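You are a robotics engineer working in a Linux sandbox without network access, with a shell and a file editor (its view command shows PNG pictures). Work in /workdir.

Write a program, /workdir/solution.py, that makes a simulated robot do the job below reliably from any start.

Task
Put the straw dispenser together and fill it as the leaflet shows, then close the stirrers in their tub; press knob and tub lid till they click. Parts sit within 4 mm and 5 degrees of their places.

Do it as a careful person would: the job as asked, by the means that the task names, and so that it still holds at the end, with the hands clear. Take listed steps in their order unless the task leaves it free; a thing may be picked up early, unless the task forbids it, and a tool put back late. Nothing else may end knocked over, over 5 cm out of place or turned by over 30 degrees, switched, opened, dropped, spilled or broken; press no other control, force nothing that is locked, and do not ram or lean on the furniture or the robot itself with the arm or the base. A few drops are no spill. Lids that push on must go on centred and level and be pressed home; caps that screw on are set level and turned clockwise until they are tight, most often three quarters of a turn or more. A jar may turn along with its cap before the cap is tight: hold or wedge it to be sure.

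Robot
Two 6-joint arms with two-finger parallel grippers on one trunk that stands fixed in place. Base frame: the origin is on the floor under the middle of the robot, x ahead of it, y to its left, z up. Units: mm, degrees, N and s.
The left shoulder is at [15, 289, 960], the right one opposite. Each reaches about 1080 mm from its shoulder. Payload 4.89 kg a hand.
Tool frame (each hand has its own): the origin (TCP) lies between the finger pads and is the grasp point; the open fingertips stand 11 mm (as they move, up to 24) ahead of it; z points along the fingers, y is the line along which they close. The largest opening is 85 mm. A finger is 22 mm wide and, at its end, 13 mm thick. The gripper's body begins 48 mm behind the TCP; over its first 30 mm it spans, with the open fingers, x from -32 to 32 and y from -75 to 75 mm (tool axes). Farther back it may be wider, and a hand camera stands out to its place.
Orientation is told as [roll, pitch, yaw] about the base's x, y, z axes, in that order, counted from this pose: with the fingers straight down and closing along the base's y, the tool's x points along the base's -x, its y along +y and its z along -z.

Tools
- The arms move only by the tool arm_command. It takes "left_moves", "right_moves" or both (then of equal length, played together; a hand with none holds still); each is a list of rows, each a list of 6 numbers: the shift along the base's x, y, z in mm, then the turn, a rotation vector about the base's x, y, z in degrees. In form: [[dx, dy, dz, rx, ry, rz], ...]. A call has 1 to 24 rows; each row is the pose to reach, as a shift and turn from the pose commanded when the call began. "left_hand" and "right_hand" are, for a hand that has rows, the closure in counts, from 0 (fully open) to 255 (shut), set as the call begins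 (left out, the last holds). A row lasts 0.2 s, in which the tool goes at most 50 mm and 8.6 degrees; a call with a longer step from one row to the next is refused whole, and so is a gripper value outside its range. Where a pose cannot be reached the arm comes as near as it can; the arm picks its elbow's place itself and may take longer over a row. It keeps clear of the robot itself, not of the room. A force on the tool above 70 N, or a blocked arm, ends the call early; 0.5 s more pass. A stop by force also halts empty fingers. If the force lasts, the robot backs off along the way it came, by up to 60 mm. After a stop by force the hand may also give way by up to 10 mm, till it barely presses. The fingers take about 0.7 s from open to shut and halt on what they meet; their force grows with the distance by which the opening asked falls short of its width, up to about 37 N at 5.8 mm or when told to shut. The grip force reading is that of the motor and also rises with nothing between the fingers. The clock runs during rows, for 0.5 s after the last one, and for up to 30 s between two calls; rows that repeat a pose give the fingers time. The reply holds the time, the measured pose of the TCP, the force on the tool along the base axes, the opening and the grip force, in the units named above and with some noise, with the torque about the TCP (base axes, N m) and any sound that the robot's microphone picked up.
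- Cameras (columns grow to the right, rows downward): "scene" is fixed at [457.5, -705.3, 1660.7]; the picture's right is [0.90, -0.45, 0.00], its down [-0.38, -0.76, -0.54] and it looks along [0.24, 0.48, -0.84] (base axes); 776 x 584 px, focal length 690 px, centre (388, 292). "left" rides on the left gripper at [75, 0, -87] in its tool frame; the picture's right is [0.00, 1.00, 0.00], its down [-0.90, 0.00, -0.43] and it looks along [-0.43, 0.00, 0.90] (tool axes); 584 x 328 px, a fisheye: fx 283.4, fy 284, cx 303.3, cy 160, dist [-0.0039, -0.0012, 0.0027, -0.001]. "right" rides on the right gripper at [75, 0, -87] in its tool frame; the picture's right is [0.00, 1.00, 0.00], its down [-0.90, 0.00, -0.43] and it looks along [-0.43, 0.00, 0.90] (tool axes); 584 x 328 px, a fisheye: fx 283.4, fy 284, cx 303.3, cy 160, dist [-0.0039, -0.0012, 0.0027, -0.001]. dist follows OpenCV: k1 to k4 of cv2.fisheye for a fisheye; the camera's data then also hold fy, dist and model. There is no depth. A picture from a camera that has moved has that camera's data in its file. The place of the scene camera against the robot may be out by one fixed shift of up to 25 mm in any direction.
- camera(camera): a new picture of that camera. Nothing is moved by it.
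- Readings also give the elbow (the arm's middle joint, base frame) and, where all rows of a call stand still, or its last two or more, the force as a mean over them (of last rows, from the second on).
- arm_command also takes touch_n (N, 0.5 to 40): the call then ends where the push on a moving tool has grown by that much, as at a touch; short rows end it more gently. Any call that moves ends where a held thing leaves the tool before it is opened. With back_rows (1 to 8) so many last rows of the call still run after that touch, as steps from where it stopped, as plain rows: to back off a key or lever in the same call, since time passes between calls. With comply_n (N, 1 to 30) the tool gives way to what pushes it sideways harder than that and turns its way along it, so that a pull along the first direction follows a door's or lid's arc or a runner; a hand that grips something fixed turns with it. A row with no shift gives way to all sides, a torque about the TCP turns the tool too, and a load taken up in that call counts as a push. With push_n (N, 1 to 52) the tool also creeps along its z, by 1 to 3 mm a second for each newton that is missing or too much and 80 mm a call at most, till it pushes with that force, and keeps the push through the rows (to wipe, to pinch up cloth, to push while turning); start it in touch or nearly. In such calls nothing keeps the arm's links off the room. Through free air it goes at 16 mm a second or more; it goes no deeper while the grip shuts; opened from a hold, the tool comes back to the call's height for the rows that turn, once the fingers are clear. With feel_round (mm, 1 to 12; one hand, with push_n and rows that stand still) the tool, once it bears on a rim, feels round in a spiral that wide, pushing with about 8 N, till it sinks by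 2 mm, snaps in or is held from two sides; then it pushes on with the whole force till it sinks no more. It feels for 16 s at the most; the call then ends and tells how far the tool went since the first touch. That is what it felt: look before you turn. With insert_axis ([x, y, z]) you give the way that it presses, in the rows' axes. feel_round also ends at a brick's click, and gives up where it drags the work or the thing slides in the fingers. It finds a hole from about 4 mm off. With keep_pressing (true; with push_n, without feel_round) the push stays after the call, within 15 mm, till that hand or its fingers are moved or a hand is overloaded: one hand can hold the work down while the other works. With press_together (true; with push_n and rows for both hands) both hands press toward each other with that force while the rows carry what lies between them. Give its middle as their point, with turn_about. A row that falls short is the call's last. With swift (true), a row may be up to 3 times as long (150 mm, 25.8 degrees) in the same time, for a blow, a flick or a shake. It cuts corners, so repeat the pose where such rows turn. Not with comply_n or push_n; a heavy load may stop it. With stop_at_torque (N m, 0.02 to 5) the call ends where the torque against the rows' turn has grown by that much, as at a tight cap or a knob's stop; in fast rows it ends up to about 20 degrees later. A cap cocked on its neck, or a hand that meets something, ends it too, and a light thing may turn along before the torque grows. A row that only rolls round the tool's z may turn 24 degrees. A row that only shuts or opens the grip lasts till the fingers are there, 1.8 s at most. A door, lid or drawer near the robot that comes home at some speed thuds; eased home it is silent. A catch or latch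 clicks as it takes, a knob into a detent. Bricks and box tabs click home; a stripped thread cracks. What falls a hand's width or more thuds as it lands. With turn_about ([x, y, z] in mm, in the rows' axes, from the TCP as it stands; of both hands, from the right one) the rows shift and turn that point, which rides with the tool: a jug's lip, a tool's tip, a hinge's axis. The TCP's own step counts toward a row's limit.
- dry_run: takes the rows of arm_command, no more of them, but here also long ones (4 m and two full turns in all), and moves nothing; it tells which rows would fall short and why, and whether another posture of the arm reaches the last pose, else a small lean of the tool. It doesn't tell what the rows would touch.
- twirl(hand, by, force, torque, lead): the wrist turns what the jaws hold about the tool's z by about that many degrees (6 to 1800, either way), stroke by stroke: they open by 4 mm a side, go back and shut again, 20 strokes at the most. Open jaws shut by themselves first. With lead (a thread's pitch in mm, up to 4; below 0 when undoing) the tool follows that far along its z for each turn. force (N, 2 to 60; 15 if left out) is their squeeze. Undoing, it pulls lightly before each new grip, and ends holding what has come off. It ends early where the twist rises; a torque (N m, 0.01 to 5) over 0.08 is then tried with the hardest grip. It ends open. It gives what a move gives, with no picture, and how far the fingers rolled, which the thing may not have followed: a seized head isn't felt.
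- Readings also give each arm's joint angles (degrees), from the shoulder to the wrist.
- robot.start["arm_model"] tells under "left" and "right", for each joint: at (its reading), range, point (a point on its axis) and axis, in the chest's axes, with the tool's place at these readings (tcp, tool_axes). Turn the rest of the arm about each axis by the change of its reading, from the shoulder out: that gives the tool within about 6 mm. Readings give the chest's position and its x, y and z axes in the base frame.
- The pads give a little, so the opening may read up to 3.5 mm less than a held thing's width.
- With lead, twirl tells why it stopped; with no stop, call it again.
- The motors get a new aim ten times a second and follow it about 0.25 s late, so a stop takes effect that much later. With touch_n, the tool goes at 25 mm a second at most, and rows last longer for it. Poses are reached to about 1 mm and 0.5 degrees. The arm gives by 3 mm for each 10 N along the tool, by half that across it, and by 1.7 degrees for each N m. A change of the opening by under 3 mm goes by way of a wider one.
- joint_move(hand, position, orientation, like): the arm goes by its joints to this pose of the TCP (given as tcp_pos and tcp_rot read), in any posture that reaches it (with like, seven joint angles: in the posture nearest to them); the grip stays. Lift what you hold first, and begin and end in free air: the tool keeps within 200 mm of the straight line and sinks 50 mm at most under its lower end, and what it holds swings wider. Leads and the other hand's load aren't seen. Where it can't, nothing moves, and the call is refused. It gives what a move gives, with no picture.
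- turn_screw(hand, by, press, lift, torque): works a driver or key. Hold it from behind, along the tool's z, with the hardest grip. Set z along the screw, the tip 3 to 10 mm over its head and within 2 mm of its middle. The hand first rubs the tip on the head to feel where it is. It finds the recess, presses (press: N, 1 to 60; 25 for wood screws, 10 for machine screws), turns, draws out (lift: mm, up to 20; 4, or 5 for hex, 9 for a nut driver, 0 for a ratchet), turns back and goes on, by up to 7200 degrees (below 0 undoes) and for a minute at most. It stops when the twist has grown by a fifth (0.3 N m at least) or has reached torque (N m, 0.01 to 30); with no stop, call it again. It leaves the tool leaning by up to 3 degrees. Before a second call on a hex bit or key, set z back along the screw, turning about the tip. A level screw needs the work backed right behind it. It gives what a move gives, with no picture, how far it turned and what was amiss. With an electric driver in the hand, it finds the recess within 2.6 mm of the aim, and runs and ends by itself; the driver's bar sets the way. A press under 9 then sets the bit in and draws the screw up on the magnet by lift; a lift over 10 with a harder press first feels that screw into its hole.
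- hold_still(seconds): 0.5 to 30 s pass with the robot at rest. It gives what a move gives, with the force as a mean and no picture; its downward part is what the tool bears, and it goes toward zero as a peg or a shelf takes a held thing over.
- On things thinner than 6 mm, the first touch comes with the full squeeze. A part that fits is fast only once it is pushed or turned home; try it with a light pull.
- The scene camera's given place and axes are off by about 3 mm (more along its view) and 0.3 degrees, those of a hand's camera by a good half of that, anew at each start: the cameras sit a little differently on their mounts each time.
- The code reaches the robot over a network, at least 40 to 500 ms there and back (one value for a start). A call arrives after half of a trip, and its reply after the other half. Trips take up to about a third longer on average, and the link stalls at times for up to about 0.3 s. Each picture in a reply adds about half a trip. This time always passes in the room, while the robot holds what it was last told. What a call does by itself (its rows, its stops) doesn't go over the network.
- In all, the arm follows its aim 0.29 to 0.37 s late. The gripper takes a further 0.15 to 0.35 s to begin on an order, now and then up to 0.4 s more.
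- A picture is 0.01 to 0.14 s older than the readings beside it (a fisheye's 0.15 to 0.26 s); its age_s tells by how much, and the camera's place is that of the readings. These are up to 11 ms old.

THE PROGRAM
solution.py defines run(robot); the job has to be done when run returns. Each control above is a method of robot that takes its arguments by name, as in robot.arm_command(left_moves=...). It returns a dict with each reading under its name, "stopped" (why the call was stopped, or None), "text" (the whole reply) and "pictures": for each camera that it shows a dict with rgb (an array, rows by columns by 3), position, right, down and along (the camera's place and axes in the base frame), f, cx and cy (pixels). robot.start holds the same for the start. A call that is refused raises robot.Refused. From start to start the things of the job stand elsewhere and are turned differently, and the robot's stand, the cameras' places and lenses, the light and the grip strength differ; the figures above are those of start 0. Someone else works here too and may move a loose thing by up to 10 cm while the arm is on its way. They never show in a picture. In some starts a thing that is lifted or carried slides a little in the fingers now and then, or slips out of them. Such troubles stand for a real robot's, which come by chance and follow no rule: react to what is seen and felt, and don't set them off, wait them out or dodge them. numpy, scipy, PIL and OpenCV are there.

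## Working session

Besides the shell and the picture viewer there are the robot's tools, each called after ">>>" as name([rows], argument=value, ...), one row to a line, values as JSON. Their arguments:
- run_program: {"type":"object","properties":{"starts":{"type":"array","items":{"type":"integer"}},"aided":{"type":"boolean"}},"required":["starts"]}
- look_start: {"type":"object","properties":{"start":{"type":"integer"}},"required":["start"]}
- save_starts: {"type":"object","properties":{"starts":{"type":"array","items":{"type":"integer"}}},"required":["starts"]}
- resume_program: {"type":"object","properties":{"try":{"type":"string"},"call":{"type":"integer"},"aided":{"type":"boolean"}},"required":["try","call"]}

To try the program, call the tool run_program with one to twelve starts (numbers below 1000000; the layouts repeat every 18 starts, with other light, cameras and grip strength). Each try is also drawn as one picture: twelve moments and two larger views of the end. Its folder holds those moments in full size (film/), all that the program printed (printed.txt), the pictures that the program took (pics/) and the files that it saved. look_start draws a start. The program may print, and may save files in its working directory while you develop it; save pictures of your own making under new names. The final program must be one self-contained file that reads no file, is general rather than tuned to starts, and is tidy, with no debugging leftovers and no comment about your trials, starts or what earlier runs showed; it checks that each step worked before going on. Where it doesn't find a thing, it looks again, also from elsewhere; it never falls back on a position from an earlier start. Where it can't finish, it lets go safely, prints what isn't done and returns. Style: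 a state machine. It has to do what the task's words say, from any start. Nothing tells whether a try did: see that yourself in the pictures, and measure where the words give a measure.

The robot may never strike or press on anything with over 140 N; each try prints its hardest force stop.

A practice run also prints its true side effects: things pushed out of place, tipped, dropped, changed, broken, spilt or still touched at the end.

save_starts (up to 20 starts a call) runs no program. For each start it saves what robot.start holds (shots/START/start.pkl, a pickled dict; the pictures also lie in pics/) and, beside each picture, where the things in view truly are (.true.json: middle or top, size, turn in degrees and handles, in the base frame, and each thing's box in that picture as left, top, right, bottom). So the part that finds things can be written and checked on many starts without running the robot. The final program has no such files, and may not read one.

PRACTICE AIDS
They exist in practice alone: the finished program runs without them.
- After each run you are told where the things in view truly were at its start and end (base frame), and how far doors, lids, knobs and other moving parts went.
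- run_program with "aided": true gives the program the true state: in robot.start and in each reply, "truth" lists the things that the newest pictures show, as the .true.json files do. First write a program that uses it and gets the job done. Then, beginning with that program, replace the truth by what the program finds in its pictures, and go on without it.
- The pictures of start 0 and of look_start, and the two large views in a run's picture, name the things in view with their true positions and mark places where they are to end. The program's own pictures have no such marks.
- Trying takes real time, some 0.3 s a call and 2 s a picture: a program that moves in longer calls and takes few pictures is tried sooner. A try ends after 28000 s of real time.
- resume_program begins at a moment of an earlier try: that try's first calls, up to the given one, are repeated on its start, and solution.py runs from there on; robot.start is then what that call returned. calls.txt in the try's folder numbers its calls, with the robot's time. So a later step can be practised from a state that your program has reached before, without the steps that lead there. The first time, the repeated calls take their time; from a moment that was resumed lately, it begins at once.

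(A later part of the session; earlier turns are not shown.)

View /workdir/v/a.png

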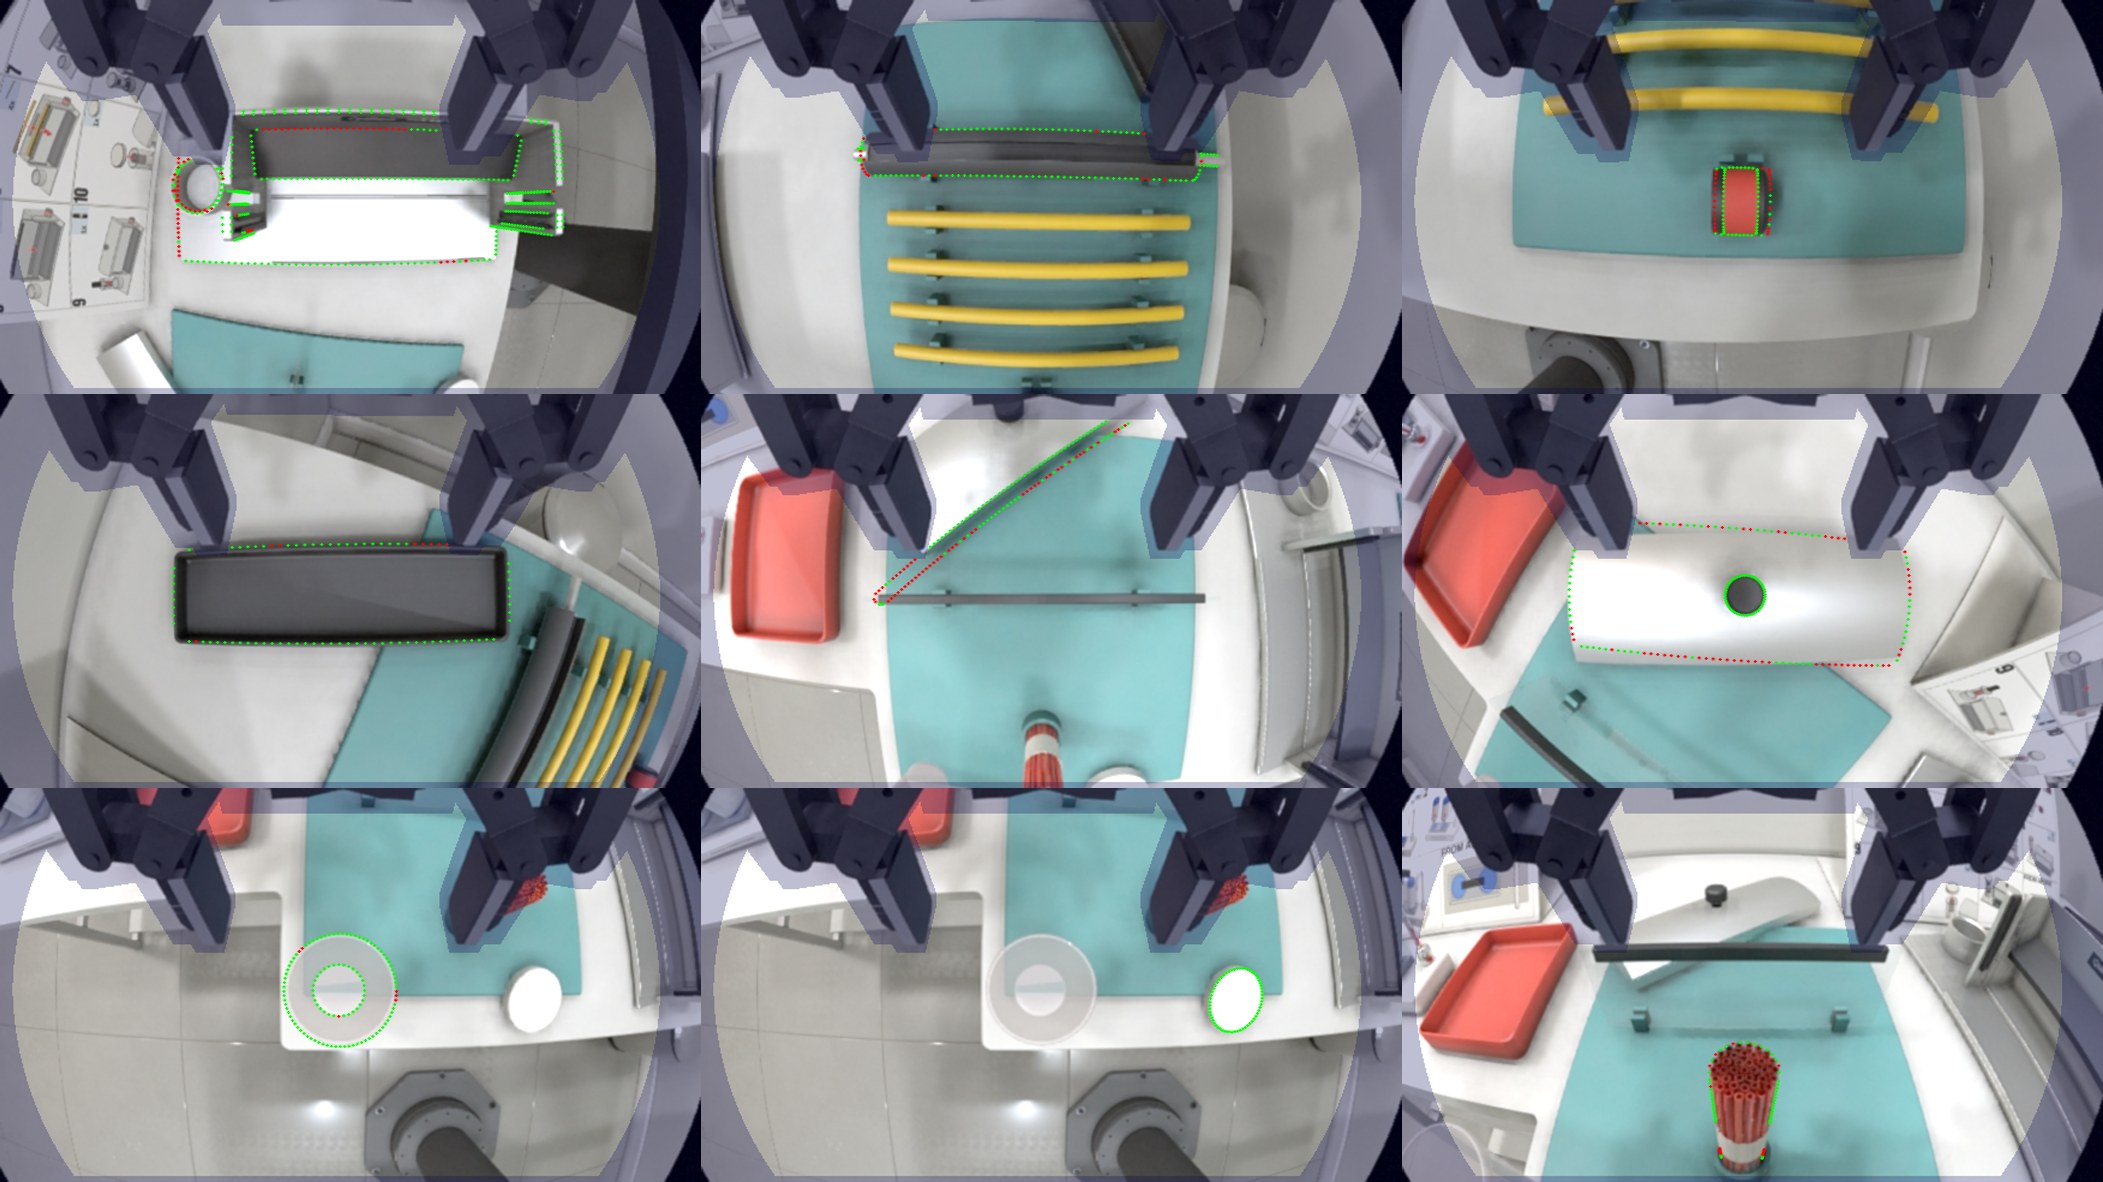

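```bash
cd /workdir && ls -la . src dev runs && cat src/10_geom.py src/20_shapes.py
```

```text
.:
total 44
drwxr-xr-x  9 agent agent 4096 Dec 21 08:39 .
drwxr-xr-x 22 root  root  4096 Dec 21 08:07 ..
drwxr-xr-x  2 agent agent 4096 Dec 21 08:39 dev
drwxr-xr-x  2 agent agent 4096 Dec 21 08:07 pics
drwxr-xr-x  9 agent agent 4096 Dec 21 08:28 runs
drwxr-xr-x 20 agent agent 4096 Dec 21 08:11 shots
-rw-r--r--  1 agent agent 5002 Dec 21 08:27 solution.py
drwxr-xr-x  2 agent agent 4096 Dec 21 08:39 src
drwxr-xr-x  3 agent agent 4096 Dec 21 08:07 start0
drwxr-xr-x  2 agent agent 4096 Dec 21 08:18 v

dev:
total 72
drwxr-xr-x 2 agent agent 4096 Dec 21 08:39 .
drwxr-xr-x 9 agent agent 4096 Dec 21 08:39 ..
-rw-r--r-- 1 agent agent 3902 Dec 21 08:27 base.py
-rwxr-xr-x 1 agent agent  172 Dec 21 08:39 build.sh
-rw-r--r-- 1 agent agent  510 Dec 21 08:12 e1.py
-rw-r--r-- 1 agent agent  531 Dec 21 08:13 e2.py
-rw-r--r-- 1 agent agent 1298 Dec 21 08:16 e3.py
-rw-r--r-- 1 agent agent 2031 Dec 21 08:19 e4.py
-rw-r--r-- 1 agent agent 1042 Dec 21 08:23 e5.py
-rw-r--r-- 1 agent agent 1100 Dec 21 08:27 e6.py
-rw-r--r-- 1 agent agent 1497 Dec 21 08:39 lib.py
-rw-r--r-- 1 agent agent 2675 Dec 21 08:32 m_case.py
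-rw-r--r-- 1 agent agent 2084 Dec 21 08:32 m_parts.py
-rw-r--r-- 1 agent agent 3077 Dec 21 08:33 m_parts2.py
-rw-r--r-- 1 agent agent 4659 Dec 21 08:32 meas.py
-rw-r--r-- 1 agent agent  729 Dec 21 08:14 mont.py
-rw-r--r-- 1 agent agent 1751 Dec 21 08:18 vis.py

runs:
total 36
drwxr-xr-x 9 agent agent 4096 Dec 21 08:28 .
drwxr-xr-x 9 agent agent 4096 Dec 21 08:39 ..
drwxr-xr-x 4 agent agent 4096 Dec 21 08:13 002_start0
drwxr-xr-x 4 agent agent 4096 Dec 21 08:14 003_start13
drwxr-xr-x 4 agent agent 4096 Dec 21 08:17 004_start4
drwxr-xr-x 4 agent agent 4096 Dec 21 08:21 005_start4
drwxr-xr-x 4 agent agent 4096 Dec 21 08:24 006_start4
drwxr-xr-x 4 agent agent 4096 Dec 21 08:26 007_start4
drwxr-xr-x 4 agent agent 4096 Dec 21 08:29 008_start4

src:
total 48
drwxr-xr-x 2 agent agent  4096 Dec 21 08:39 .
drwxr-xr-x 9 agent agent  4096 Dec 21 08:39 ..
-rw-r--r-- 1 agent agent  1632 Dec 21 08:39 10_geom.py
-rw-r--r-- 1 agent agent 11109 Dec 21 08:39 20_shapes.py
-rw-r--r-- 1 agent agent 13049 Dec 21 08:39 30_vision.py
-rw-r--r-- 1 agent agent  5669 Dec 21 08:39 40_arm.py
import itertools

import cv2
import numpy as np
from scipy import fft
from scipy.spatial.transform import Rotation

TABLE = 740.0
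BOARD = 748.0
X, Y, Z = np.eye(3)


class Trouble(Exception):
    """A step did not go as it should; the state machine decides what follows."""


# ---------------------------------------------------------------- poses (4 x 4, mm and degrees)

def shift(x=0.0, y=0.0, z=0.0):
    T = np.eye(4)
    T[:3, 3] = x, y, z
    return T


def turn(x=0.0, y=0.0, z=0.0):
    T = np.eye(4)
    T[:3, :3] = cv2.Rodrigues(np.radians([float(x), float(y), float(z)]))[0]
    return T


def twist(six):
    return shift(*six[:3]) @ turn(*six[3:])


def inv(T):
    U = np.eye(4)
    U[:3, :3] = T[:3, :3].T
    U[:3, 3] = -T[:3, :3].T @ T[:3, 3]
    return U


def place(T, points):
    return points @ T[:3, :3].T + T[:3, 3]


def norm(v):
    return np.linalg.norm(v, axis=-1)


def unit(v):
    v = np.asarray(v, float)
    return v / (norm(v)[..., None] + 1e-12)


def step_between(A, B):
    """Shift and rotation vector, in base axes, that take pose A to pose B."""
    rotation = Rotation.from_matrix(B[:3, :3] @ A[:3, :3].T).as_rotvec(degrees=True)
    return np.r_[B[:3, 3] - A[:3, 3], rotation]


def stepped(T, step):
    U = turn(*step[3:]) @ T
    U[:3, 3] = T[:3, 3] + step[:3]
    return U


def apart(A, B):
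    step = step_between(A, B)
    return norm(step[:3]), norm(step[3:])


def heading(T):
    return np.degrees(np.arctan2(T[1, 0], T[0, 0]))


def lean(T):
    return np.degrees(np.arccos(np.clip(T[2, 2], -1, 1)))


def raised(T, height):
    return shift(z=height) @ T


DOWN = turn(y=180)


# ---------------------------------------------------------------- what the things look like
# An outline is a table with a row for each edge point: its place, the edge's direction,
# a point on the inner side, and the colour step expected inwards (zero: any step will do).

ANY = (0.0, 0.0, 0.0)
DARK = (-0.4, -0.3, -0.3)
LIGHT = (0.4, 0.3, 0.3)
RED = (1.0, -0.5, -0.5)
YELLOW = (0.5, 0.5, -1.0)


def edge_rows(points, directions, inside, colour):
    rows = np.empty((len(points), 12))
    rows[:, :3], rows[:, 3:6], rows[:, 6:9], rows[:, 9:] = points, directions, inside, colour
    return rows


def line(a, b, colour=ANY, inwards=(0, 0, 0), pitch=5.0):
    a, b = np.array(a, float), np.array(b, float)
    count = max(2, int(norm(b - a) / pitch))
    points = a + (b - a) * ((np.arange(count) + 1) / (count + 1))[:, None]
    return edge_rows(points, unit(b - a), points + inwards, colour)


def circle(centre, radius, axis=Z, colour=ANY, pitch=3.0):
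    u = unit(np.cross(axis, Y))
    v = np.cross(axis, u)
    angle = np.linspace(0, 2 * np.pi, max(12, int(2 * np.pi * radius / pitch)), endpoint=False)[:, None]
    points = centre + radius * (np.cos(angle) * u + np.sin(angle) * v)
    return edge_rows(points, np.cos(angle) * v - np.sin(angle) * u, centre, colour)


def barrel(a, b, radius, eye, colour=ANY, radius_b=None, pitch=4.0, ends=(True, True)):
    """Silhouette of a cylinder or cone from a to b."""
    a, b = np.array(a, float), np.array(b, float)
    radius_b = radius_b or radius
    axis = unit(b - a)
    slope = (radius_b - radius) / norm(b - a)
    along = (eye - a) @ axis
    across = eye - a - along * axis
    edges = [np.empty((0, 12))]
    cos = (radius + slope * along) / (norm(across) + 1e-6)
    if abs(cos) < 1:
        for side in (1, -1):
            out = cos * unit(across) + side * np.sqrt(1 - cos * cos) * np.cross(axis, unit(across))
            edges.append(line(a + radius * out, b + radius_b * out, colour, -out, pitch))
    for centre, r, sign, wanted in ((a, radius, -1, ends[0]), (b, radius_b, 1, ends[1])):
        if wanted:
            rim = circle(centre, r, axis, colour, min(pitch, 3.0))
            wall_seen = np.sum((unit(rim[:, :3] - centre) - slope * axis) * (eye - rim[:, :3]), 1) > 0
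            rim[:, 6:9] = (a + b) / 2
            edges.append(rim[wall_seen != (sign * (eye - centre) @ axis > 0)])
    return np.vstack(edges)


def block(low, high, eye, colour=ANY, pitch=5.0, corner=0.0):
    """Silhouette of a box."""
    bounds = np.array([low, high], float)
    seen = np.array([eye < bounds[0], eye > bounds[1]])
    edges = [np.empty((0, 12))]
    for k, m, n in itertools.product(range(3), range(2), range(2)):
        i, j = (k + 1) % 3, (k + 2) % 3
        if seen[m, i] != seen[n, j] and bounds[1, k] - bounds[0, k] > 2 * corner + 2:
            ends, inwards = np.empty((2, 3)), np.zeros(3)
            ends[:, k], ends[:, i], ends[:, j] = bounds[:, k] + [corner, -corner], bounds[m, i], bounds[n, j]
            inwards[i], inwards[j] = 1 - 2 * m, 1 - 2 * n
            edges.append(line(*ends, colour, inwards, pitch))
    return np.vstack(edges)


def case_outline(eye):
    """Origin: on the table under the middle of the roller; x to the knob, y to the back."""
    edges = [line([-208, y, 6], [121, y, 6], pitch=7) for y in (-63.3, 61.9)]
    edges += [line([x, -63, 6], [x, 62, 6]) for x in (-208.8, 121.3)]
    edges += [line([-112, y, 124.5], [112, y, 124.5], pitch=7) for y in (52.7, 54.9)]
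    edges += [circle([-173, 13, 37], r, pitch=5) for r in (24.1, 26.1)]
    edges.append(line([-112, 52.7, 77.8], [112, 52.7, 77.8], DARK, -Y - Z))
    if eye[1] > 16 - 0.55 * (eye[2] - 57):
        edges.append(line([-112, 16, 57], [112, 16, 57], DARK, Y))
    for side in (1, -1):
        mirror = np.array([side, 1, 1])
        pieces = [([112, 16, 57], [112, 52.7, 77.8], DARK, -side * X), ([118, 54.9, 6], [118, 54.9, 124.5])]
        for x in (112, 118):
            pieces += [([x, 8.5, 124.5], [x, 53, 124.5]), ([x, -26, 124.5], [x, -8.5, 124.5]),
                       ([x, -27.8, 6], [x, -27.8, 123]), ([x, -4.45, 41], [x, -4.45, 117]),
                       ([x, 4.45, 41], [x, 4.45, 117])]
        for y, out in ((-23.4, -1), (-11.8, 1)):
            x = 112 if (eye[1] - y) * out > 0 else 108
            pieces.append(([x, y, 38], [x, y, 117], DARK, -out * Y))
        edges += [line(mirror * a, mirror * b, *rest) for a, b, *rest in pieces]
    return np.vstack(edges)


def case_solids():
    solids = [((-208.8, -63.3, 0), (121.3, 61.9, 6)), ((-118, 52.7, 0), (118, 54.9, 124.5))]
    for x, channel in ((-118, -112), (112, 108)):
        solids += [((x, -27.8, 0), (x + 6, -4.5, 124)), ((x, 4.5, 0), (x + 6, 54.9, 124.5)),
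                   ((x, -5, 0), (x + 6, 5, 40.4)), ((channel, -23.4, 36), (channel + 4, -11.8, 118))]
    ramp = shift(0, 16, 57) @ turn(x=29.5)
    return solids + [((-112, 0, -6), (112, 42, 0), ramp), ((-191, -5, 0), (-155, 31, 37))]


def trough_outline(eye):
    return block((-103.5, -28.2, 0.5), (103.5, 28.2, 16.5), eye, DARK, corner=6)


def roller_outline(eye):
    return np.vstack([barrel(-108.6 * X, 108.6 * X, 14.8, eye, DARK),
                      barrel(113 * X, 132 * X, 3.9, eye, ANY, pitch=3, ends=(False, False)),
                      barrel(-121 * X, -112 * X, 3.9, eye, ANY, pitch=3, ends=(False, False))])


def knob_outline(eye):
    """The bore opens towards -x."""
    edges = [barrel(-6.6 * X, 7.4 * X, 15, eye, RED, pitch=2)]
    for x in (-6.6, 7.4):
        rim = circle(x * X, 15, X, RED, 2)
        rim[:, 6:9] = rim[:, :3] * [0, 1, 1]
        faces = np.sum(rim[:, 6:9] * (eye - rim[:, :3]), 1) > 0
        edges = [edges[0][np.abs(edges[0][:, 0] - x) > 0.01]] + edges[1:] + [rim[faces]]
    dark = barrel(-11.6 * X, 11 * X, 15, eye, DARK, pitch=2.5)
    return np.vstack(edges + [dark[np.abs(dark[:, 0] - 0.4) > 8]])


def window_outline(eye):
    return block((-99.7, -2.9, 72), (99.7, 2.9, 83), eye, DARK, pitch=3)


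def straw_outline(eye):
    return barrel(-98.5 * X, 98.5 * X, 5, eye, YELLOW)


def cover_outline(eye):
    edges = [barrel(35 * Z, 46 * Z, 11.8, eye, DARK, pitch=1.5)]
    across = np.linspace(-0.9, 0.9, 19)
    for side in (1, -1):
        low = 0 if eye[1] * side > 46 else 11.5
        edges.append(line([-121, 46 * side, low], [121, 46 * side, low]))
        arch = np.c_[np.full(19, 121.5 * side), 46 * across, 25 - 13.5 * across ** 2]
        edges.append(edge_rows(arch, unit(np.c_[0 * across, np.full(19, 46), -27 * across]), 0, ANY))
        if eye[0] * side > 122:
            edges.append(line([121.5 * side, -46, 0], [121.5 * side, 46, 0]))
    return np.vstack(edges)


def tub_outline(eye):
    return np.vstack([barrel(0 * Z, 114 * Z, 20.7, eye, radius_b=25.2, ends=(False, False)),
                      circle(118 * Z, 25.8, pitch=2), circle(0.5 * Z, 20.7, pitch=4)])


def bundle_outline(eye):
    rows = barrel(18 * Z, 114 * Z, 11.8, eye, RED, pitch=2.5, ends=(False, True))
    return rows[(rows[:, 2] < 40) | (rows[:, 2] > 74)]


def lid_outline(eye):
    return circle(12 * Z, 29.2, Z, LIGHT)


def leaflet_outline(eye):
    """Origin: the middle of its foot; x away from the robot."""
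    top = np.array([138.0, 0, 263])
    edges = [line(-210 * Y + Z, 210 * Y + Z), line(top - 210 * Y, top + 210 * Y)]
    return np.vstack(edges + [line(y * Y, top + y * Y) for y in (-210, 210)])


def box(low, high, frame=np.eye(4)):
    """A solid: the pose of its middle and its half sizes."""
    low, high = np.array(low, float), np.array(high, float)
    return frame @ shift(*(low + high) / 2), (high - low) / 2


def round_solids(radius, low, high, frame=np.eye(4)):
    half = 0.92 * radius, 0.39 * radius
    return [((-half[0], -half[1], low), (half[0], half[1], high), frame @ turn(z=angle)) for angle in (0, 45, 90, 135)]


def wire(solids, pitch):
    """Points along the edges of solids."""
    points = []
    for frame, half in solids:
        for k, a, b in itertools.product(range(3), (-1, 1), (-1, 1)):
            run = np.linspace(-1, 1, int(2 * half[k] / pitch) + 2)
            points.append(place(frame, np.roll(np.c_[run, a + 0 * run, b + 0 * run], k, 1) * half))
    return np.unique(np.vstack(points).round(1), axis=0)


class Shape:
    def __init__(self, outline, solids, rest=0.0, period=360, hides_itself=False):
        self.outline = outline
        self.solids = [box(*solid) for solid in solids]
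        self.points = wire(self.solids, 12)
        self.rest = rest            # height of the origin over what the thing lies on
        self.period = period        # turn about z after which it looks the same; 0: round
        self.hides_itself = hides_itself

    def solids_at(self, T):
        return [(T @ frame, half) for frame, half in self.solids]


LYING = turn(y=90)
SHAPES = {
    "case": Shape(case_outline, case_solids(), hides_itself=True),
    "trough": Shape(trough_outline, [((-104, -29, 0), (104, 29, 2)), ((-104, -29, 0), (104, -26, 17)),
                                     ((-104, 26, 0), (104, 29, 17)), ((-104, -29, 0), (-101, 29, 17)),
                                     ((101, -29, 0), (104, 29, 17))], period=180),
    "roller": Shape(roller_outline, round_solids(15, -108.6, 108.6, LYING) + [((-122, -3, -3), (134, 3, 3))], 19),
    "knob": Shape(knob_outline, round_solids(15, -12, 12, LYING), 16.5),
    "window": Shape(window_outline, [((-111, -1.5, 0), (111, 1.5, 83)), ((-100, -3, 72), (100, 3, 83))], period=180),
    "straw": Shape(straw_outline, [((-98.5, -4.5, -4.5), (98.5, 4.5, 4.5))], 19, 180),
    "cover": Shape(cover_outline, [((-121.5, -46, 0), (121.5, 46, 13)), ((-121.5, -36, 0), (121.5, 36, 19)),
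                                   ((-121.5, -22, 0), (121.5, 22, 24.5))] + round_solids(12, 35, 46), period=180),
    "tub": Shape(tub_outline, round_solids(23, 0, 60) + round_solids(26, 60, 118), period=0),
    "bundle": Shape(bundle_outline, round_solids(12, 0, 114), period=0),
    "lid": Shape(lid_outline, round_solids(29.5, 0, 12), period=0),
    "leaflet": Shape(leaflet_outline, [((0, -212, 0), (60, 212, 299), turn(y=27.7))]),
}


def fingertip(opening):
    """How far the fingertips stand ahead of the TCP."""
    return np.sqrt(57.2 ** 2 - (opening / 2 - 5.5) ** 2) - 32.7


def hand_solids(opening):
    """The gripper in its tool frame."""
    gap, tip = opening / 2, fingertip(opening)
    link = np.degrees(np.arcsin((gap - 5.5) / 57.2))
    finger = [((-11, gap, tip - 38), (11, gap + 6.5, tip)), ((-11, gap + 6, tip - 40), (11, gap + 13, tip - 6)),
              ((-13, gap + 2, tip - 57), (13, gap + 31, tip - 41)), ((-13, 59, -93), (13, 76, -35)),
              ((-19, -7, -6), (19, 7, 58), shift(0, 13, -81) @ turn(x=-link))]
    solids = [(side @ frame, half) for side in (np.eye(4), turn(z=180)) for frame, half in (box(*b) for b in finger)]
    body = [((-16, -22, -100), (16, 22, -49)), ((-20, -60, -100), (20, 60, -75)), ((-55, -18, -122), (-30, 18, -83)),
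            ((-14, -17, -27), (14, 17, -1), shift(75, 0, -87) @ turn(y=-25.5))]
    return solids + [box(*b) for b in body + round_solids(38, -145, -99)]
```

```bash
cd /workdir && cat src/30_vision.py src/40_arm.py
```

```text
# ---------------------------------------------------------------- seeing

def sample(image, uv):
    uv = (uv - 0.5).astype(np.float32)
    return cv2.remap(image, uv[..., 0], uv[..., 1], cv2.INTER_LINEAR, borderMode=cv2.BORDER_REPLICATE)


def hidden(points, eye, solids):
    """Which points have one of the solids between them and the eye."""
    result = np.zeros(len(points), bool)
    for frame, half in solids:
        local = inv(frame)
        start = place(local, points)
        ray = place(local, eye) - start + 1e-9
        enter, leave = (0.6 - half - start) / ray, (half - 0.6 - start) / ray
        near, far = np.minimum(enter, leave).max(1), np.maximum(enter, leave).min(1)
        result |= (far > np.maximum(near, 0)) & (near < 1)
    return result


class Lens:
    """What is learnt about a hand camera: the colour of white and the error of its mount."""

    def __init__(self):
        self.white = None
        self.mount = np.zeros(6)
        self.certainty = np.diag(1 / np.array([2, 2, 2, 0.25, 0.25, 0.25]) ** 2)


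class View:
    """A hand camera's picture, with the parts that the gripper hides masked."""

    def __init__(self, picture, lens, tool, opening, others=()):
        self.lens, self.tool, self.others = lens, tool, list(others)
        self.given = shift(*picture["position"])
        self.given[:3, :3] = np.c_[picture["right"], picture["down"], picture["along"]]
        self.focal = np.array([picture["f"], picture.get("fy", picture["f"])])
        self.centre = np.array([picture["cx"], picture["cy"]])
        self.dist = np.r_[np.asarray(picture["dist"])[::-1], 1]
        rgb = picture["rgb"].astype(np.float32)
        self.free = self.unmasked(rgb.shape[:2], opening)
        if lens.white is None:
            pixels = rgb[self.free > 0]
            low, high = np.percentile(pixels.sum(1), [72, 92])
            lens.white = np.median(pixels[(pixels.sum(1) >= low) & (pixels.sum(1) <= high)], 0)
        self.image = cv2.GaussianBlur(rgb / lens.white, (0, 0), 0.6)

    @property
    def frame(self):
        return self.given @ twist(self.lens.mount)

    def project(self, points):
        local = place(inv(self.frame), points)
        radius = np.hypot(local[..., 0], local[..., 1]) + 1e-9
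        angle = np.minimum(np.arctan2(radius, local[..., 2]), 1.5)
        return self.centre + self.focal * local[..., :2] * (angle * np.polyval(self.dist, angle ** 2) / radius)[..., None]

    def unmasked(self, size, opening):
        rows, columns = np.mgrid[:size[0], :size[1]]
        free = (norm((np.dstack([columns, rows]) - self.centre) / self.focal) < 0.97).astype(np.uint8)
        for solid in hand_solids(opening)[:11]:
            uv = self.project(place(self.tool, wire([solid], 12)))
            cv2.fillConvexPoly(free, cv2.convexHull(uv.astype(np.int32)), 0)
        return cv2.erode(free, np.ones((11, 11), np.uint8), borderValue=0).astype(np.float32)

    def edges(self, shape, T, blockers=()):
        """The outline of a shape at pose T as far as this view can show it, in base coordinates."""
        eye = self.frame[:3, 3]
        rows = shape.outline(place(inv(T), eye))
        rows = np.c_[place(T, rows[:, :3]), rows[:, 3:6] @ T[:3, :3].T, place(T, rows[:, 6:9]), rows[:, 9:]]
        solids = list(blockers) + self.others + (shape.solids_at(T) if shape.hides_itself else [])
        clear = sample(self.free, self.project(rows[None, :, :3]))[0] > 0.9
        end_on = norm(np.cross(rows[:, 3:6], unit(rows[:, :3] - eye))) < 0.25
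        return rows[clear & ~end_on & ~hidden(rows[:, :3], eye, solids)]

    def normals(self, rows):
        """Picture points of edge rows with their tangents and inward normals."""
        uv = self.project(rows[..., :3])
        tangent = unit(self.project(rows[..., :3] + 0.1 * rows[..., 3:6]) - uv)
        normal = tangent[..., ::-1] * [-1, 1]
        inwards = np.sum((self.project(rows[..., :3] + 0.1 * unit(rows[..., 6:9] - rows[..., :3])) - uv) * normal, -1)
        return uv, tangent, normal * np.where(inwards < 0, -1, 1)[..., None]


def response(step, colour):
    """How well steps in the picture agree with the expected colour steps."""
    return np.where(np.any(colour != 0, -1), np.sum(step * colour, -1), norm(step) / np.sqrt(3))


def match_edges(view, rows, reach):
    """For each edge point the offset, in pixels along its normal, of the likeliest step, and its strength."""
    uv, tangent, normal = view.normals(rows)
    offsets = np.arange(-reach - 1, reach + 1.01, 0.25)
    across = uv[:, None] + offsets[:, None] * normal[:, None]
    profile = np.mean([sample(view.image, across + k * tangent[:, None]) for k in (-1.5, 0, 1.5)], 0)
    slope = response(profile[:, 4:] - profile[:, :-4], rows[:, None, 9:]) / (0.3 + 0.7 * profile.mean((1, 2))[:, None])
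    offsets = offsets[3:-3]
    before, here, after = slope[:, :-2], slope[:, 1:-1], slope[:, 2:]
    peak = (here >= after) & (here > before) & (here > 0.012)
    merit = np.where(peak, np.sqrt(np.abs(here)) * np.exp(-(offsets / reach) ** 2), 0)
    best = np.arange(len(rows)), merit.argmax(1)
    offset = offsets[best[1]] + 0.125 * (before - after)[best] / np.minimum((before - 2 * here + after)[best], -1e-9)
    return uv, normal, np.where(peak[best], offset, reach), np.where(peak[best], here[best], 0)


class Fit:
    def __init__(self, pose, share, count, spread):
        self.pose, self.share, self.count, self.spread = pose, share, count, spread


def refine(shape, guess, views, play, blockers=(), reaches=(5, 3.5, 2.5, 2, 1.5, 1.5), start=None, calibrate=False):
    """Fit a shape's pose to the edges in some views. play: how far each of its six freedoms may be off.
    With calibrate, the mounts of the cameras are fitted along with it."""
    lenses = list({id(view.lens): view.lens for view in views}.values()) if calibrate else []
    mounts = [lens.mount.copy() for lens in lenses]
    prior = np.zeros((6 + 6 * len(lenses),) * 2)
    prior[:6, :6] = np.diag(1 / np.maximum(play, 1e-3) ** 2)
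    for k, lens in enumerate(lenses, 1):
        prior[6 * k:6 * k + 6, 6 * k:6 * k + 6] = lens.certainty
    T = guess if start is None else start
    for reach in reaches:
        error = np.concatenate([step_between(np.eye(4), inv(guess) @ T)] + [a.mount - b for a, b in zip(lenses, mounts)])
        information, pull, agreeing, count = prior.copy(), -prior @ error, 0, 0
        for view in views:
            rows = view.edges(shape, T, blockers)
            if not len(rows):
                continue
            uv, normal, offset, strength = match_edges(view, rows, reach)
            slope = np.stack([np.sum((view.project(rows[:, :3] + 0.1 * e) - uv) * normal, 1) for e in np.eye(3)], 1) * 10
            jacobian = np.zeros((len(rows), len(prior)))
            movers = [(0, T, 1)] + [(6 * k, view.frame, -1) for k, lens in enumerate(lenses, 1) if lens is view.lens]
            for column, frame, sign in movers:
                torque = np.radians(np.cross(rows[:, :3] - frame[:3, 3], slope))
                jacobian[:, column:column + 6] = sign * np.c_[slope @ frame[:3, :3], torque @ frame[:3, :3]]
            weight = np.minimum(strength / 0.06, 1) / (1 + (offset / (0.3 * reach)) ** 2)
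            information += jacobian.T @ (jacobian * weight[:, None])
            pull += jacobian.T @ (offset * weight)
            agreeing += np.sum((np.abs(offset) < 0.9) * np.minimum(strength / 0.025, 1))
            count += len(rows)
        change = np.linalg.solve(information, pull)
        T = T @ twist(change[:6])
        for k, lens in enumerate(lenses, 1):
            lens.mount = lens.mount + change[6 * k:6 * k + 6]
    covariance = np.linalg.inv(information)
    for k, lens in enumerate(lenses, 1):
        lens.certainty = np.linalg.inv(covariance[6 * k:6 * k + 6, 6 * k:6 * k + 6])
    return Fit(T, agreeing / max(count, 1), count, np.sqrt(np.diag(covariance))[:6])


def scatter(shape, guess, views, play, blockers=(), pivot=np.eye(4)):
    """Try many poses around a guess, closing in on the one whose outline lies best on edges."""
    random = np.random.default_rng(0)
    best, play = np.zeros(6), np.asarray(play, float)
    for width, blur, tries in ((1.0, 4.0, 1500), (0.35, 2.5, 500), (0.15, 1.5, 400), (0.06, 1.0, 300)):
        trials = best + random.normal(size=(tries, 6)) * play * width
        trials[0] = best
        frame = guess @ pivot
        spin = frame[:3, :3] @ Rotation.from_rotvec(trials[:, 3:], degrees=True).as_matrix()
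        score = -0.02 * np.sum((trials / np.maximum(play, 1e-3)) ** 2, 1)
        for view in views:
            rows = view.edges(shape, frame @ twist(best) @ inv(pivot), blockers)
            rows = rows[::len(rows) // 90 + 1]
            if not len(rows):
                continue
            back = inv(frame @ twist(best))
            origin = place(frame, trials[:, :3])[:, None]
            local = place(back, rows[:, :3]), rows[:, 3:6] @ back[:3, :3].T, place(back, rows[:, 6:9])
            moved = [vectors @ spin.transpose(0, 2, 1) for vectors in local]
            uv, _, normal = view.normals(np.concatenate([moved[0] + origin, moved[1], moved[2] + origin], -1))
            image = cv2.GaussianBlur(view.image, (0, 0), 0.6 * blur)
            inner, outer = sample(image, uv + blur * normal), sample(image, uv - blur * normal)
            contrast = response(inner - outer, rows[:, 9:]) / (0.3 + 0.35 * (inner + outer).mean(-1))
            score += np.mean(np.tanh(contrast / 0.25) * sample(view.free, uv), 1) / len(views)
        best = trials[score.argmax()]
    return guess @ pivot @ twist(best) @ inv(pivot)


def search(shape, views, height, region, attitude=np.eye(4), yaws=None, keep=3, cell=2.5):
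    """Look for a shape anywhere in a region (x0, x1, y0, y1), its origin at the given height.
    The outline is slid over views from above; returns (score, pose), the best first."""
    rows = shape.outline(place(inv(attitude), 2000 * Z))
    points, inside = place(attitude, rows[:, :3]), place(attitude, rows[:, 6:9])
    normal = np.cross(rows[:, 3:6] @ attitude[:3, :3].T, Z)
    level = norm(normal) > 0.4
    normal = unit(normal) * np.where(np.sum(normal * (inside - points), 1) < 0, -1, 1)[:, None]
    points, normal, colours = points[level], normal[level], rows[level, 9:]
    radius = norm(points[:, :2]).max()
    low = np.array(region[::2]) - radius - 4 * cell
    size = [fft.next_fast_len(int(n)) for n in (np.array(region[1::2]) + radius + 4 * cell - low) / cell]
    ground = np.stack(np.meshgrid(*(a + cell * np.arange(n) for a, n in zip(low, size)), indexing="ij"), -1)
    kinds = np.c_[np.round(points[:, 2] / max(12, np.ptp(points[:, 2]) / 8)), colours]
    layers = []
    for kind in np.unique(kinds, axis=0):
        members = (kinds == kind).all(1)
        plane = np.dstack([ground, np.full(size, height + points[members, 2].mean())])
        total, weights = 0, 1e-3
        for view in views:
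            uv = view.project(plane)
            flat = cv2.GaussianBlur(sample(view.image, uv), (0, 0), 0.8)
            dx, dy = np.gradient(flat, axis=(0, 1))
            gradient = (dx + 1j * dy) / (0.3 + 0.7 * flat.mean(-1, keepdims=True))
            if kind[1:].any():
                field = gradient @ kind[1:]
                field = field / (np.abs(field) + 0.05)
            else:
                field = np.mean(gradient ** 2, -1)
                field = field / (np.abs(field) + 0.02 ** 2)
            ray = view.frame[:3, 3] - plane
            weight = sample(view.free, uv) * (np.abs(ray[..., 2]) / norm(ray)) ** 6
            total, weights = total + weight * field, weights + weight
        layers.append((members, 1 if kind[1:].any() else 2, fft.fft2((total / weights).astype(np.complex64))))
    if yaws is None:
        yaws = np.arange(0, shape.period, np.degrees(min(2.2 * cell / radius, 0.2))) if shape.period else [0.0]
    best, best_yaw = np.full(size, -1.0), np.zeros(size)
    for yaw in yaws:
        spin, spectrum = np.exp(1j * np.radians(yaw)), 0
        for members, power, layer in layers:
            spots = (points[members, 0] + 1j * points[members, 1]) * spin / cell
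            kernel = np.zeros(size, np.complex64)
            np.add.at(kernel, (np.round(spots.real).astype(int), np.round(spots.imag).astype(int)),
                      ((normal[members, 0] + 1j * normal[members, 1]) * spin) ** power)
            spectrum = spectrum + layer * fft.fft2(kernel).conj()
        score = fft.ifft2(spectrum).real / len(points)
        best_yaw[score > best] = yaw
        best = np.maximum(best, score)
    best[((ground < region[::2]) | (ground > region[1::2])).any(-1)] = -1
    found = []
    for _ in range(keep):
        peak = np.unravel_index(best.argmax(), size)
        T = shift(*ground[peak], height) @ turn(z=best_yaw[peak]) @ attitude
        found.append((best[peak], T))
        offset = (ground - ground[peak]) @ turn(z=best_yaw[peak])[:2, :2]
        best[(np.abs(offset) < np.maximum(0.9 * np.abs(points[:, :2]).max(0), 9)).all(-1)] = -1
    return found


# ---------------------------------------------------------------- arms

JOINT_RANGE = np.array([[-170, 170], [-95, 112], [14, 164], [-66, 273], [20, 160], [-175, 175]], float)
SHOULDER = np.array([60.0, -420.0, 960.0])
MIRRORS = {"right": np.eye(4), "left": np.diag([1.0, -1, 1, 1])}


def joints_for(side, T):
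    """Joint angles (elbow up, wrist over the tool) for a tool pose; None out of reach."""
    T = MIRRORS[side] @ T
    x, z = T[:3, 0], T[:3, 2]
    wrist = T[:3, 3] - 242 * z - SHOULDER
    distance = np.hypot(*wrist[:2])
    if distance < 200:
        return None
    pan = np.arctan2(wrist[1], wrist[0]) - np.arcsin(134 / distance)
    ahead, aside = np.array([np.cos(pan), np.sin(pan), 0]), np.array([-np.sin(pan), np.cos(pan), 0])
    link = unit(np.cross(z, aside))
    out, up = (wrist - 100 * link) @ ahead, (wrist - 100 * link)[2]
    cos = (out ** 2 + up ** 2 - 425 ** 2 - 392 ** 2) / (2 * 425 * 392)
    if abs(cos) > 1:
        return None
    elbow = np.arccos(cos)
    lift = np.arctan2(out, up) - np.arctan2(392 * np.sin(elbow), 425 + 392 * cos)
    q = np.degrees([pan, lift, elbow, lift + elbow + np.arctan2(link[2], link @ ahead),
                    np.arccos(z @ aside), np.arctan2(np.cross(x, link) @ z, -link @ x)])
    return q if np.all((q > JOINT_RANGE[:, 0] + 2) & (q < JOINT_RANGE[:, 1] - 2)) else None


def arm_frames(side, q):
    """Frames at the elbow, the three wrist joints and the tool."""
    elbow = shift(*SHOULDER) @ turn(z=q[0]) @ turn(y=q[1]) @ shift(0, 7, 425)
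    first = elbow @ turn(y=q[2]) @ shift(z=392)
    second = first @ turn(y=-q[3]) @ shift(y=127)
    third = second @ shift(x=100) @ turn(x=90 - q[4])
    tool = third @ turn(z=-q[5]) @ shift(z=-242) @ DOWN
    return [MIRRORS[side] @ frame @ MIRRORS[side] for frame in (elbow, first, second, third, tool)]


def arm_balls(side, q):
    """Centres and radii of balls that hold the forearm and the wrist."""
    elbow, first, second, third, _ = arm_frames(side, q)
    outward = MIRRORS[side][1, 1] * Y
    chains = [(elbow[:3, 3], first[:3, 3], 9, 48), (place(first, -20 * outward), second[:3, 3], 5, 46),
              (place(second, -25 * X), third[:3, 3], 4, 46), (place(third, 25 * Z), place(third, -85 * Z), 4, 44)]
    return np.vstack([np.c_[np.linspace(a, b, n), np.full(n, r)] for a, b, n, r in chains])


def paced(poses, speed, spin=7.0):
    """Rows along a chain of poses: at most speed mm and spin degrees each, easing in and out."""
    steps = [step_between(a, b) for a, b in zip(poses, poses[1:])]
    lengths = np.array([max(norm(s[:3]) / speed, norm(s[3:]) / spin) + 1e-6 for s in steps])
    marks = np.r_[0, np.cumsum(lengths)]
    count = int(np.ceil(marks[-1])) + (2 if speed > 12 and marks[-1] > 0.5 else 0)
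    rates = np.minimum(1, np.minimum(np.arange(count) + 1, count - np.arange(count)) / 3 + (speed <= 12))
    while rates.sum() < marks[-1]:
        rates = np.insert(rates, count // 2, 1)
    rows = []
    for mark in np.cumsum(rates) / rates.sum() * marks[-1]:
        k = min(np.searchsorted(marks, mark) - 1, len(steps) - 1)
        rows.append(stepped(poses[k], steps[k] * (mark - marks[k]) / lengths[k]))
    return rows


class Arm:
    """One arm with its gripper and camera."""

    def __init__(self, cell, side):
        self.cell, self.side = cell, side
        self.lens = Lens()
        self.aim = self.tool
        self.load = None            # name of the held thing
        self.grasp = None           # the tool's pose in that thing's frame

    def reading(self, name):
        return self.cell.readings[f"{self.side}_{name}"]

    @property
    def tool(self):
        T = shift(*self.reading("tcp_pos"))
        T[:3, :3] = Rotation.from_euler("xyz", self.reading("tcp_rot"), degrees=True).as_matrix()
        return T @ DOWN

    @property
    def opening(self):
        return float(np.clip(self.reading("opening"), 0, 85))

    @property
    def joints(self):
        return np.delete(self.reading("joint angles"), 2)

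    @property
    def force(self):
        return np.array(self.cell.readings.get(f"{self.side}_mean force", self.reading("ft_force")))

    def send(self, poses, width=None, **options):
        """One call. Returns why it was cut short, or None."""
        options[f"{self.side}_moves"] = [step_between(self.aim, T).tolist() for T in poses]
        if width is not None:
            options[f"{self.side}_hand"] = int(np.clip(round(255 - 3 * width), 0, 255))
        reply = self.cell.call("arm_command", **options)
        short = "short" in reply["text"] and not reply["stopped"]
        self.aim = self.tool if reply["stopped"] or short else poses[-1]
        return reply["stopped"] or ("fell short" if short else None)

    def follow(self, poses, speed=45, spin=7.0, width=None, rest=0):
        rows = paced([self.aim] + poses, speed, spin)
        rows += rows[-1:] * rest
        for k in range(0, len(rows), 24):
            stopped = self.send(rows[k:k + 24], width)
            if stopped:
                raise Trouble(f"the {self.side} arm was stopped: {stopped}")

    def settle(self, T, within=0.3):
        """Trim the aim until the measured pose is T."""
        for _ in range(5):
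            error = step_between(self.tool, T)
            if norm(error[:3]) < within and norm(error[3:]) < 0.6 * within:
                return
            self.follow([stepped(self.aim, error)], 10, rest=2)
            self.aim = T

    def grip(self, width):
        self.send([self.aim] * 2, width)

    def look(self):
        picture = self.cell.robot.camera(camera=self.side)["pictures"][self.side]
        return View(picture, self.lens, self.tool, self.opening)
```

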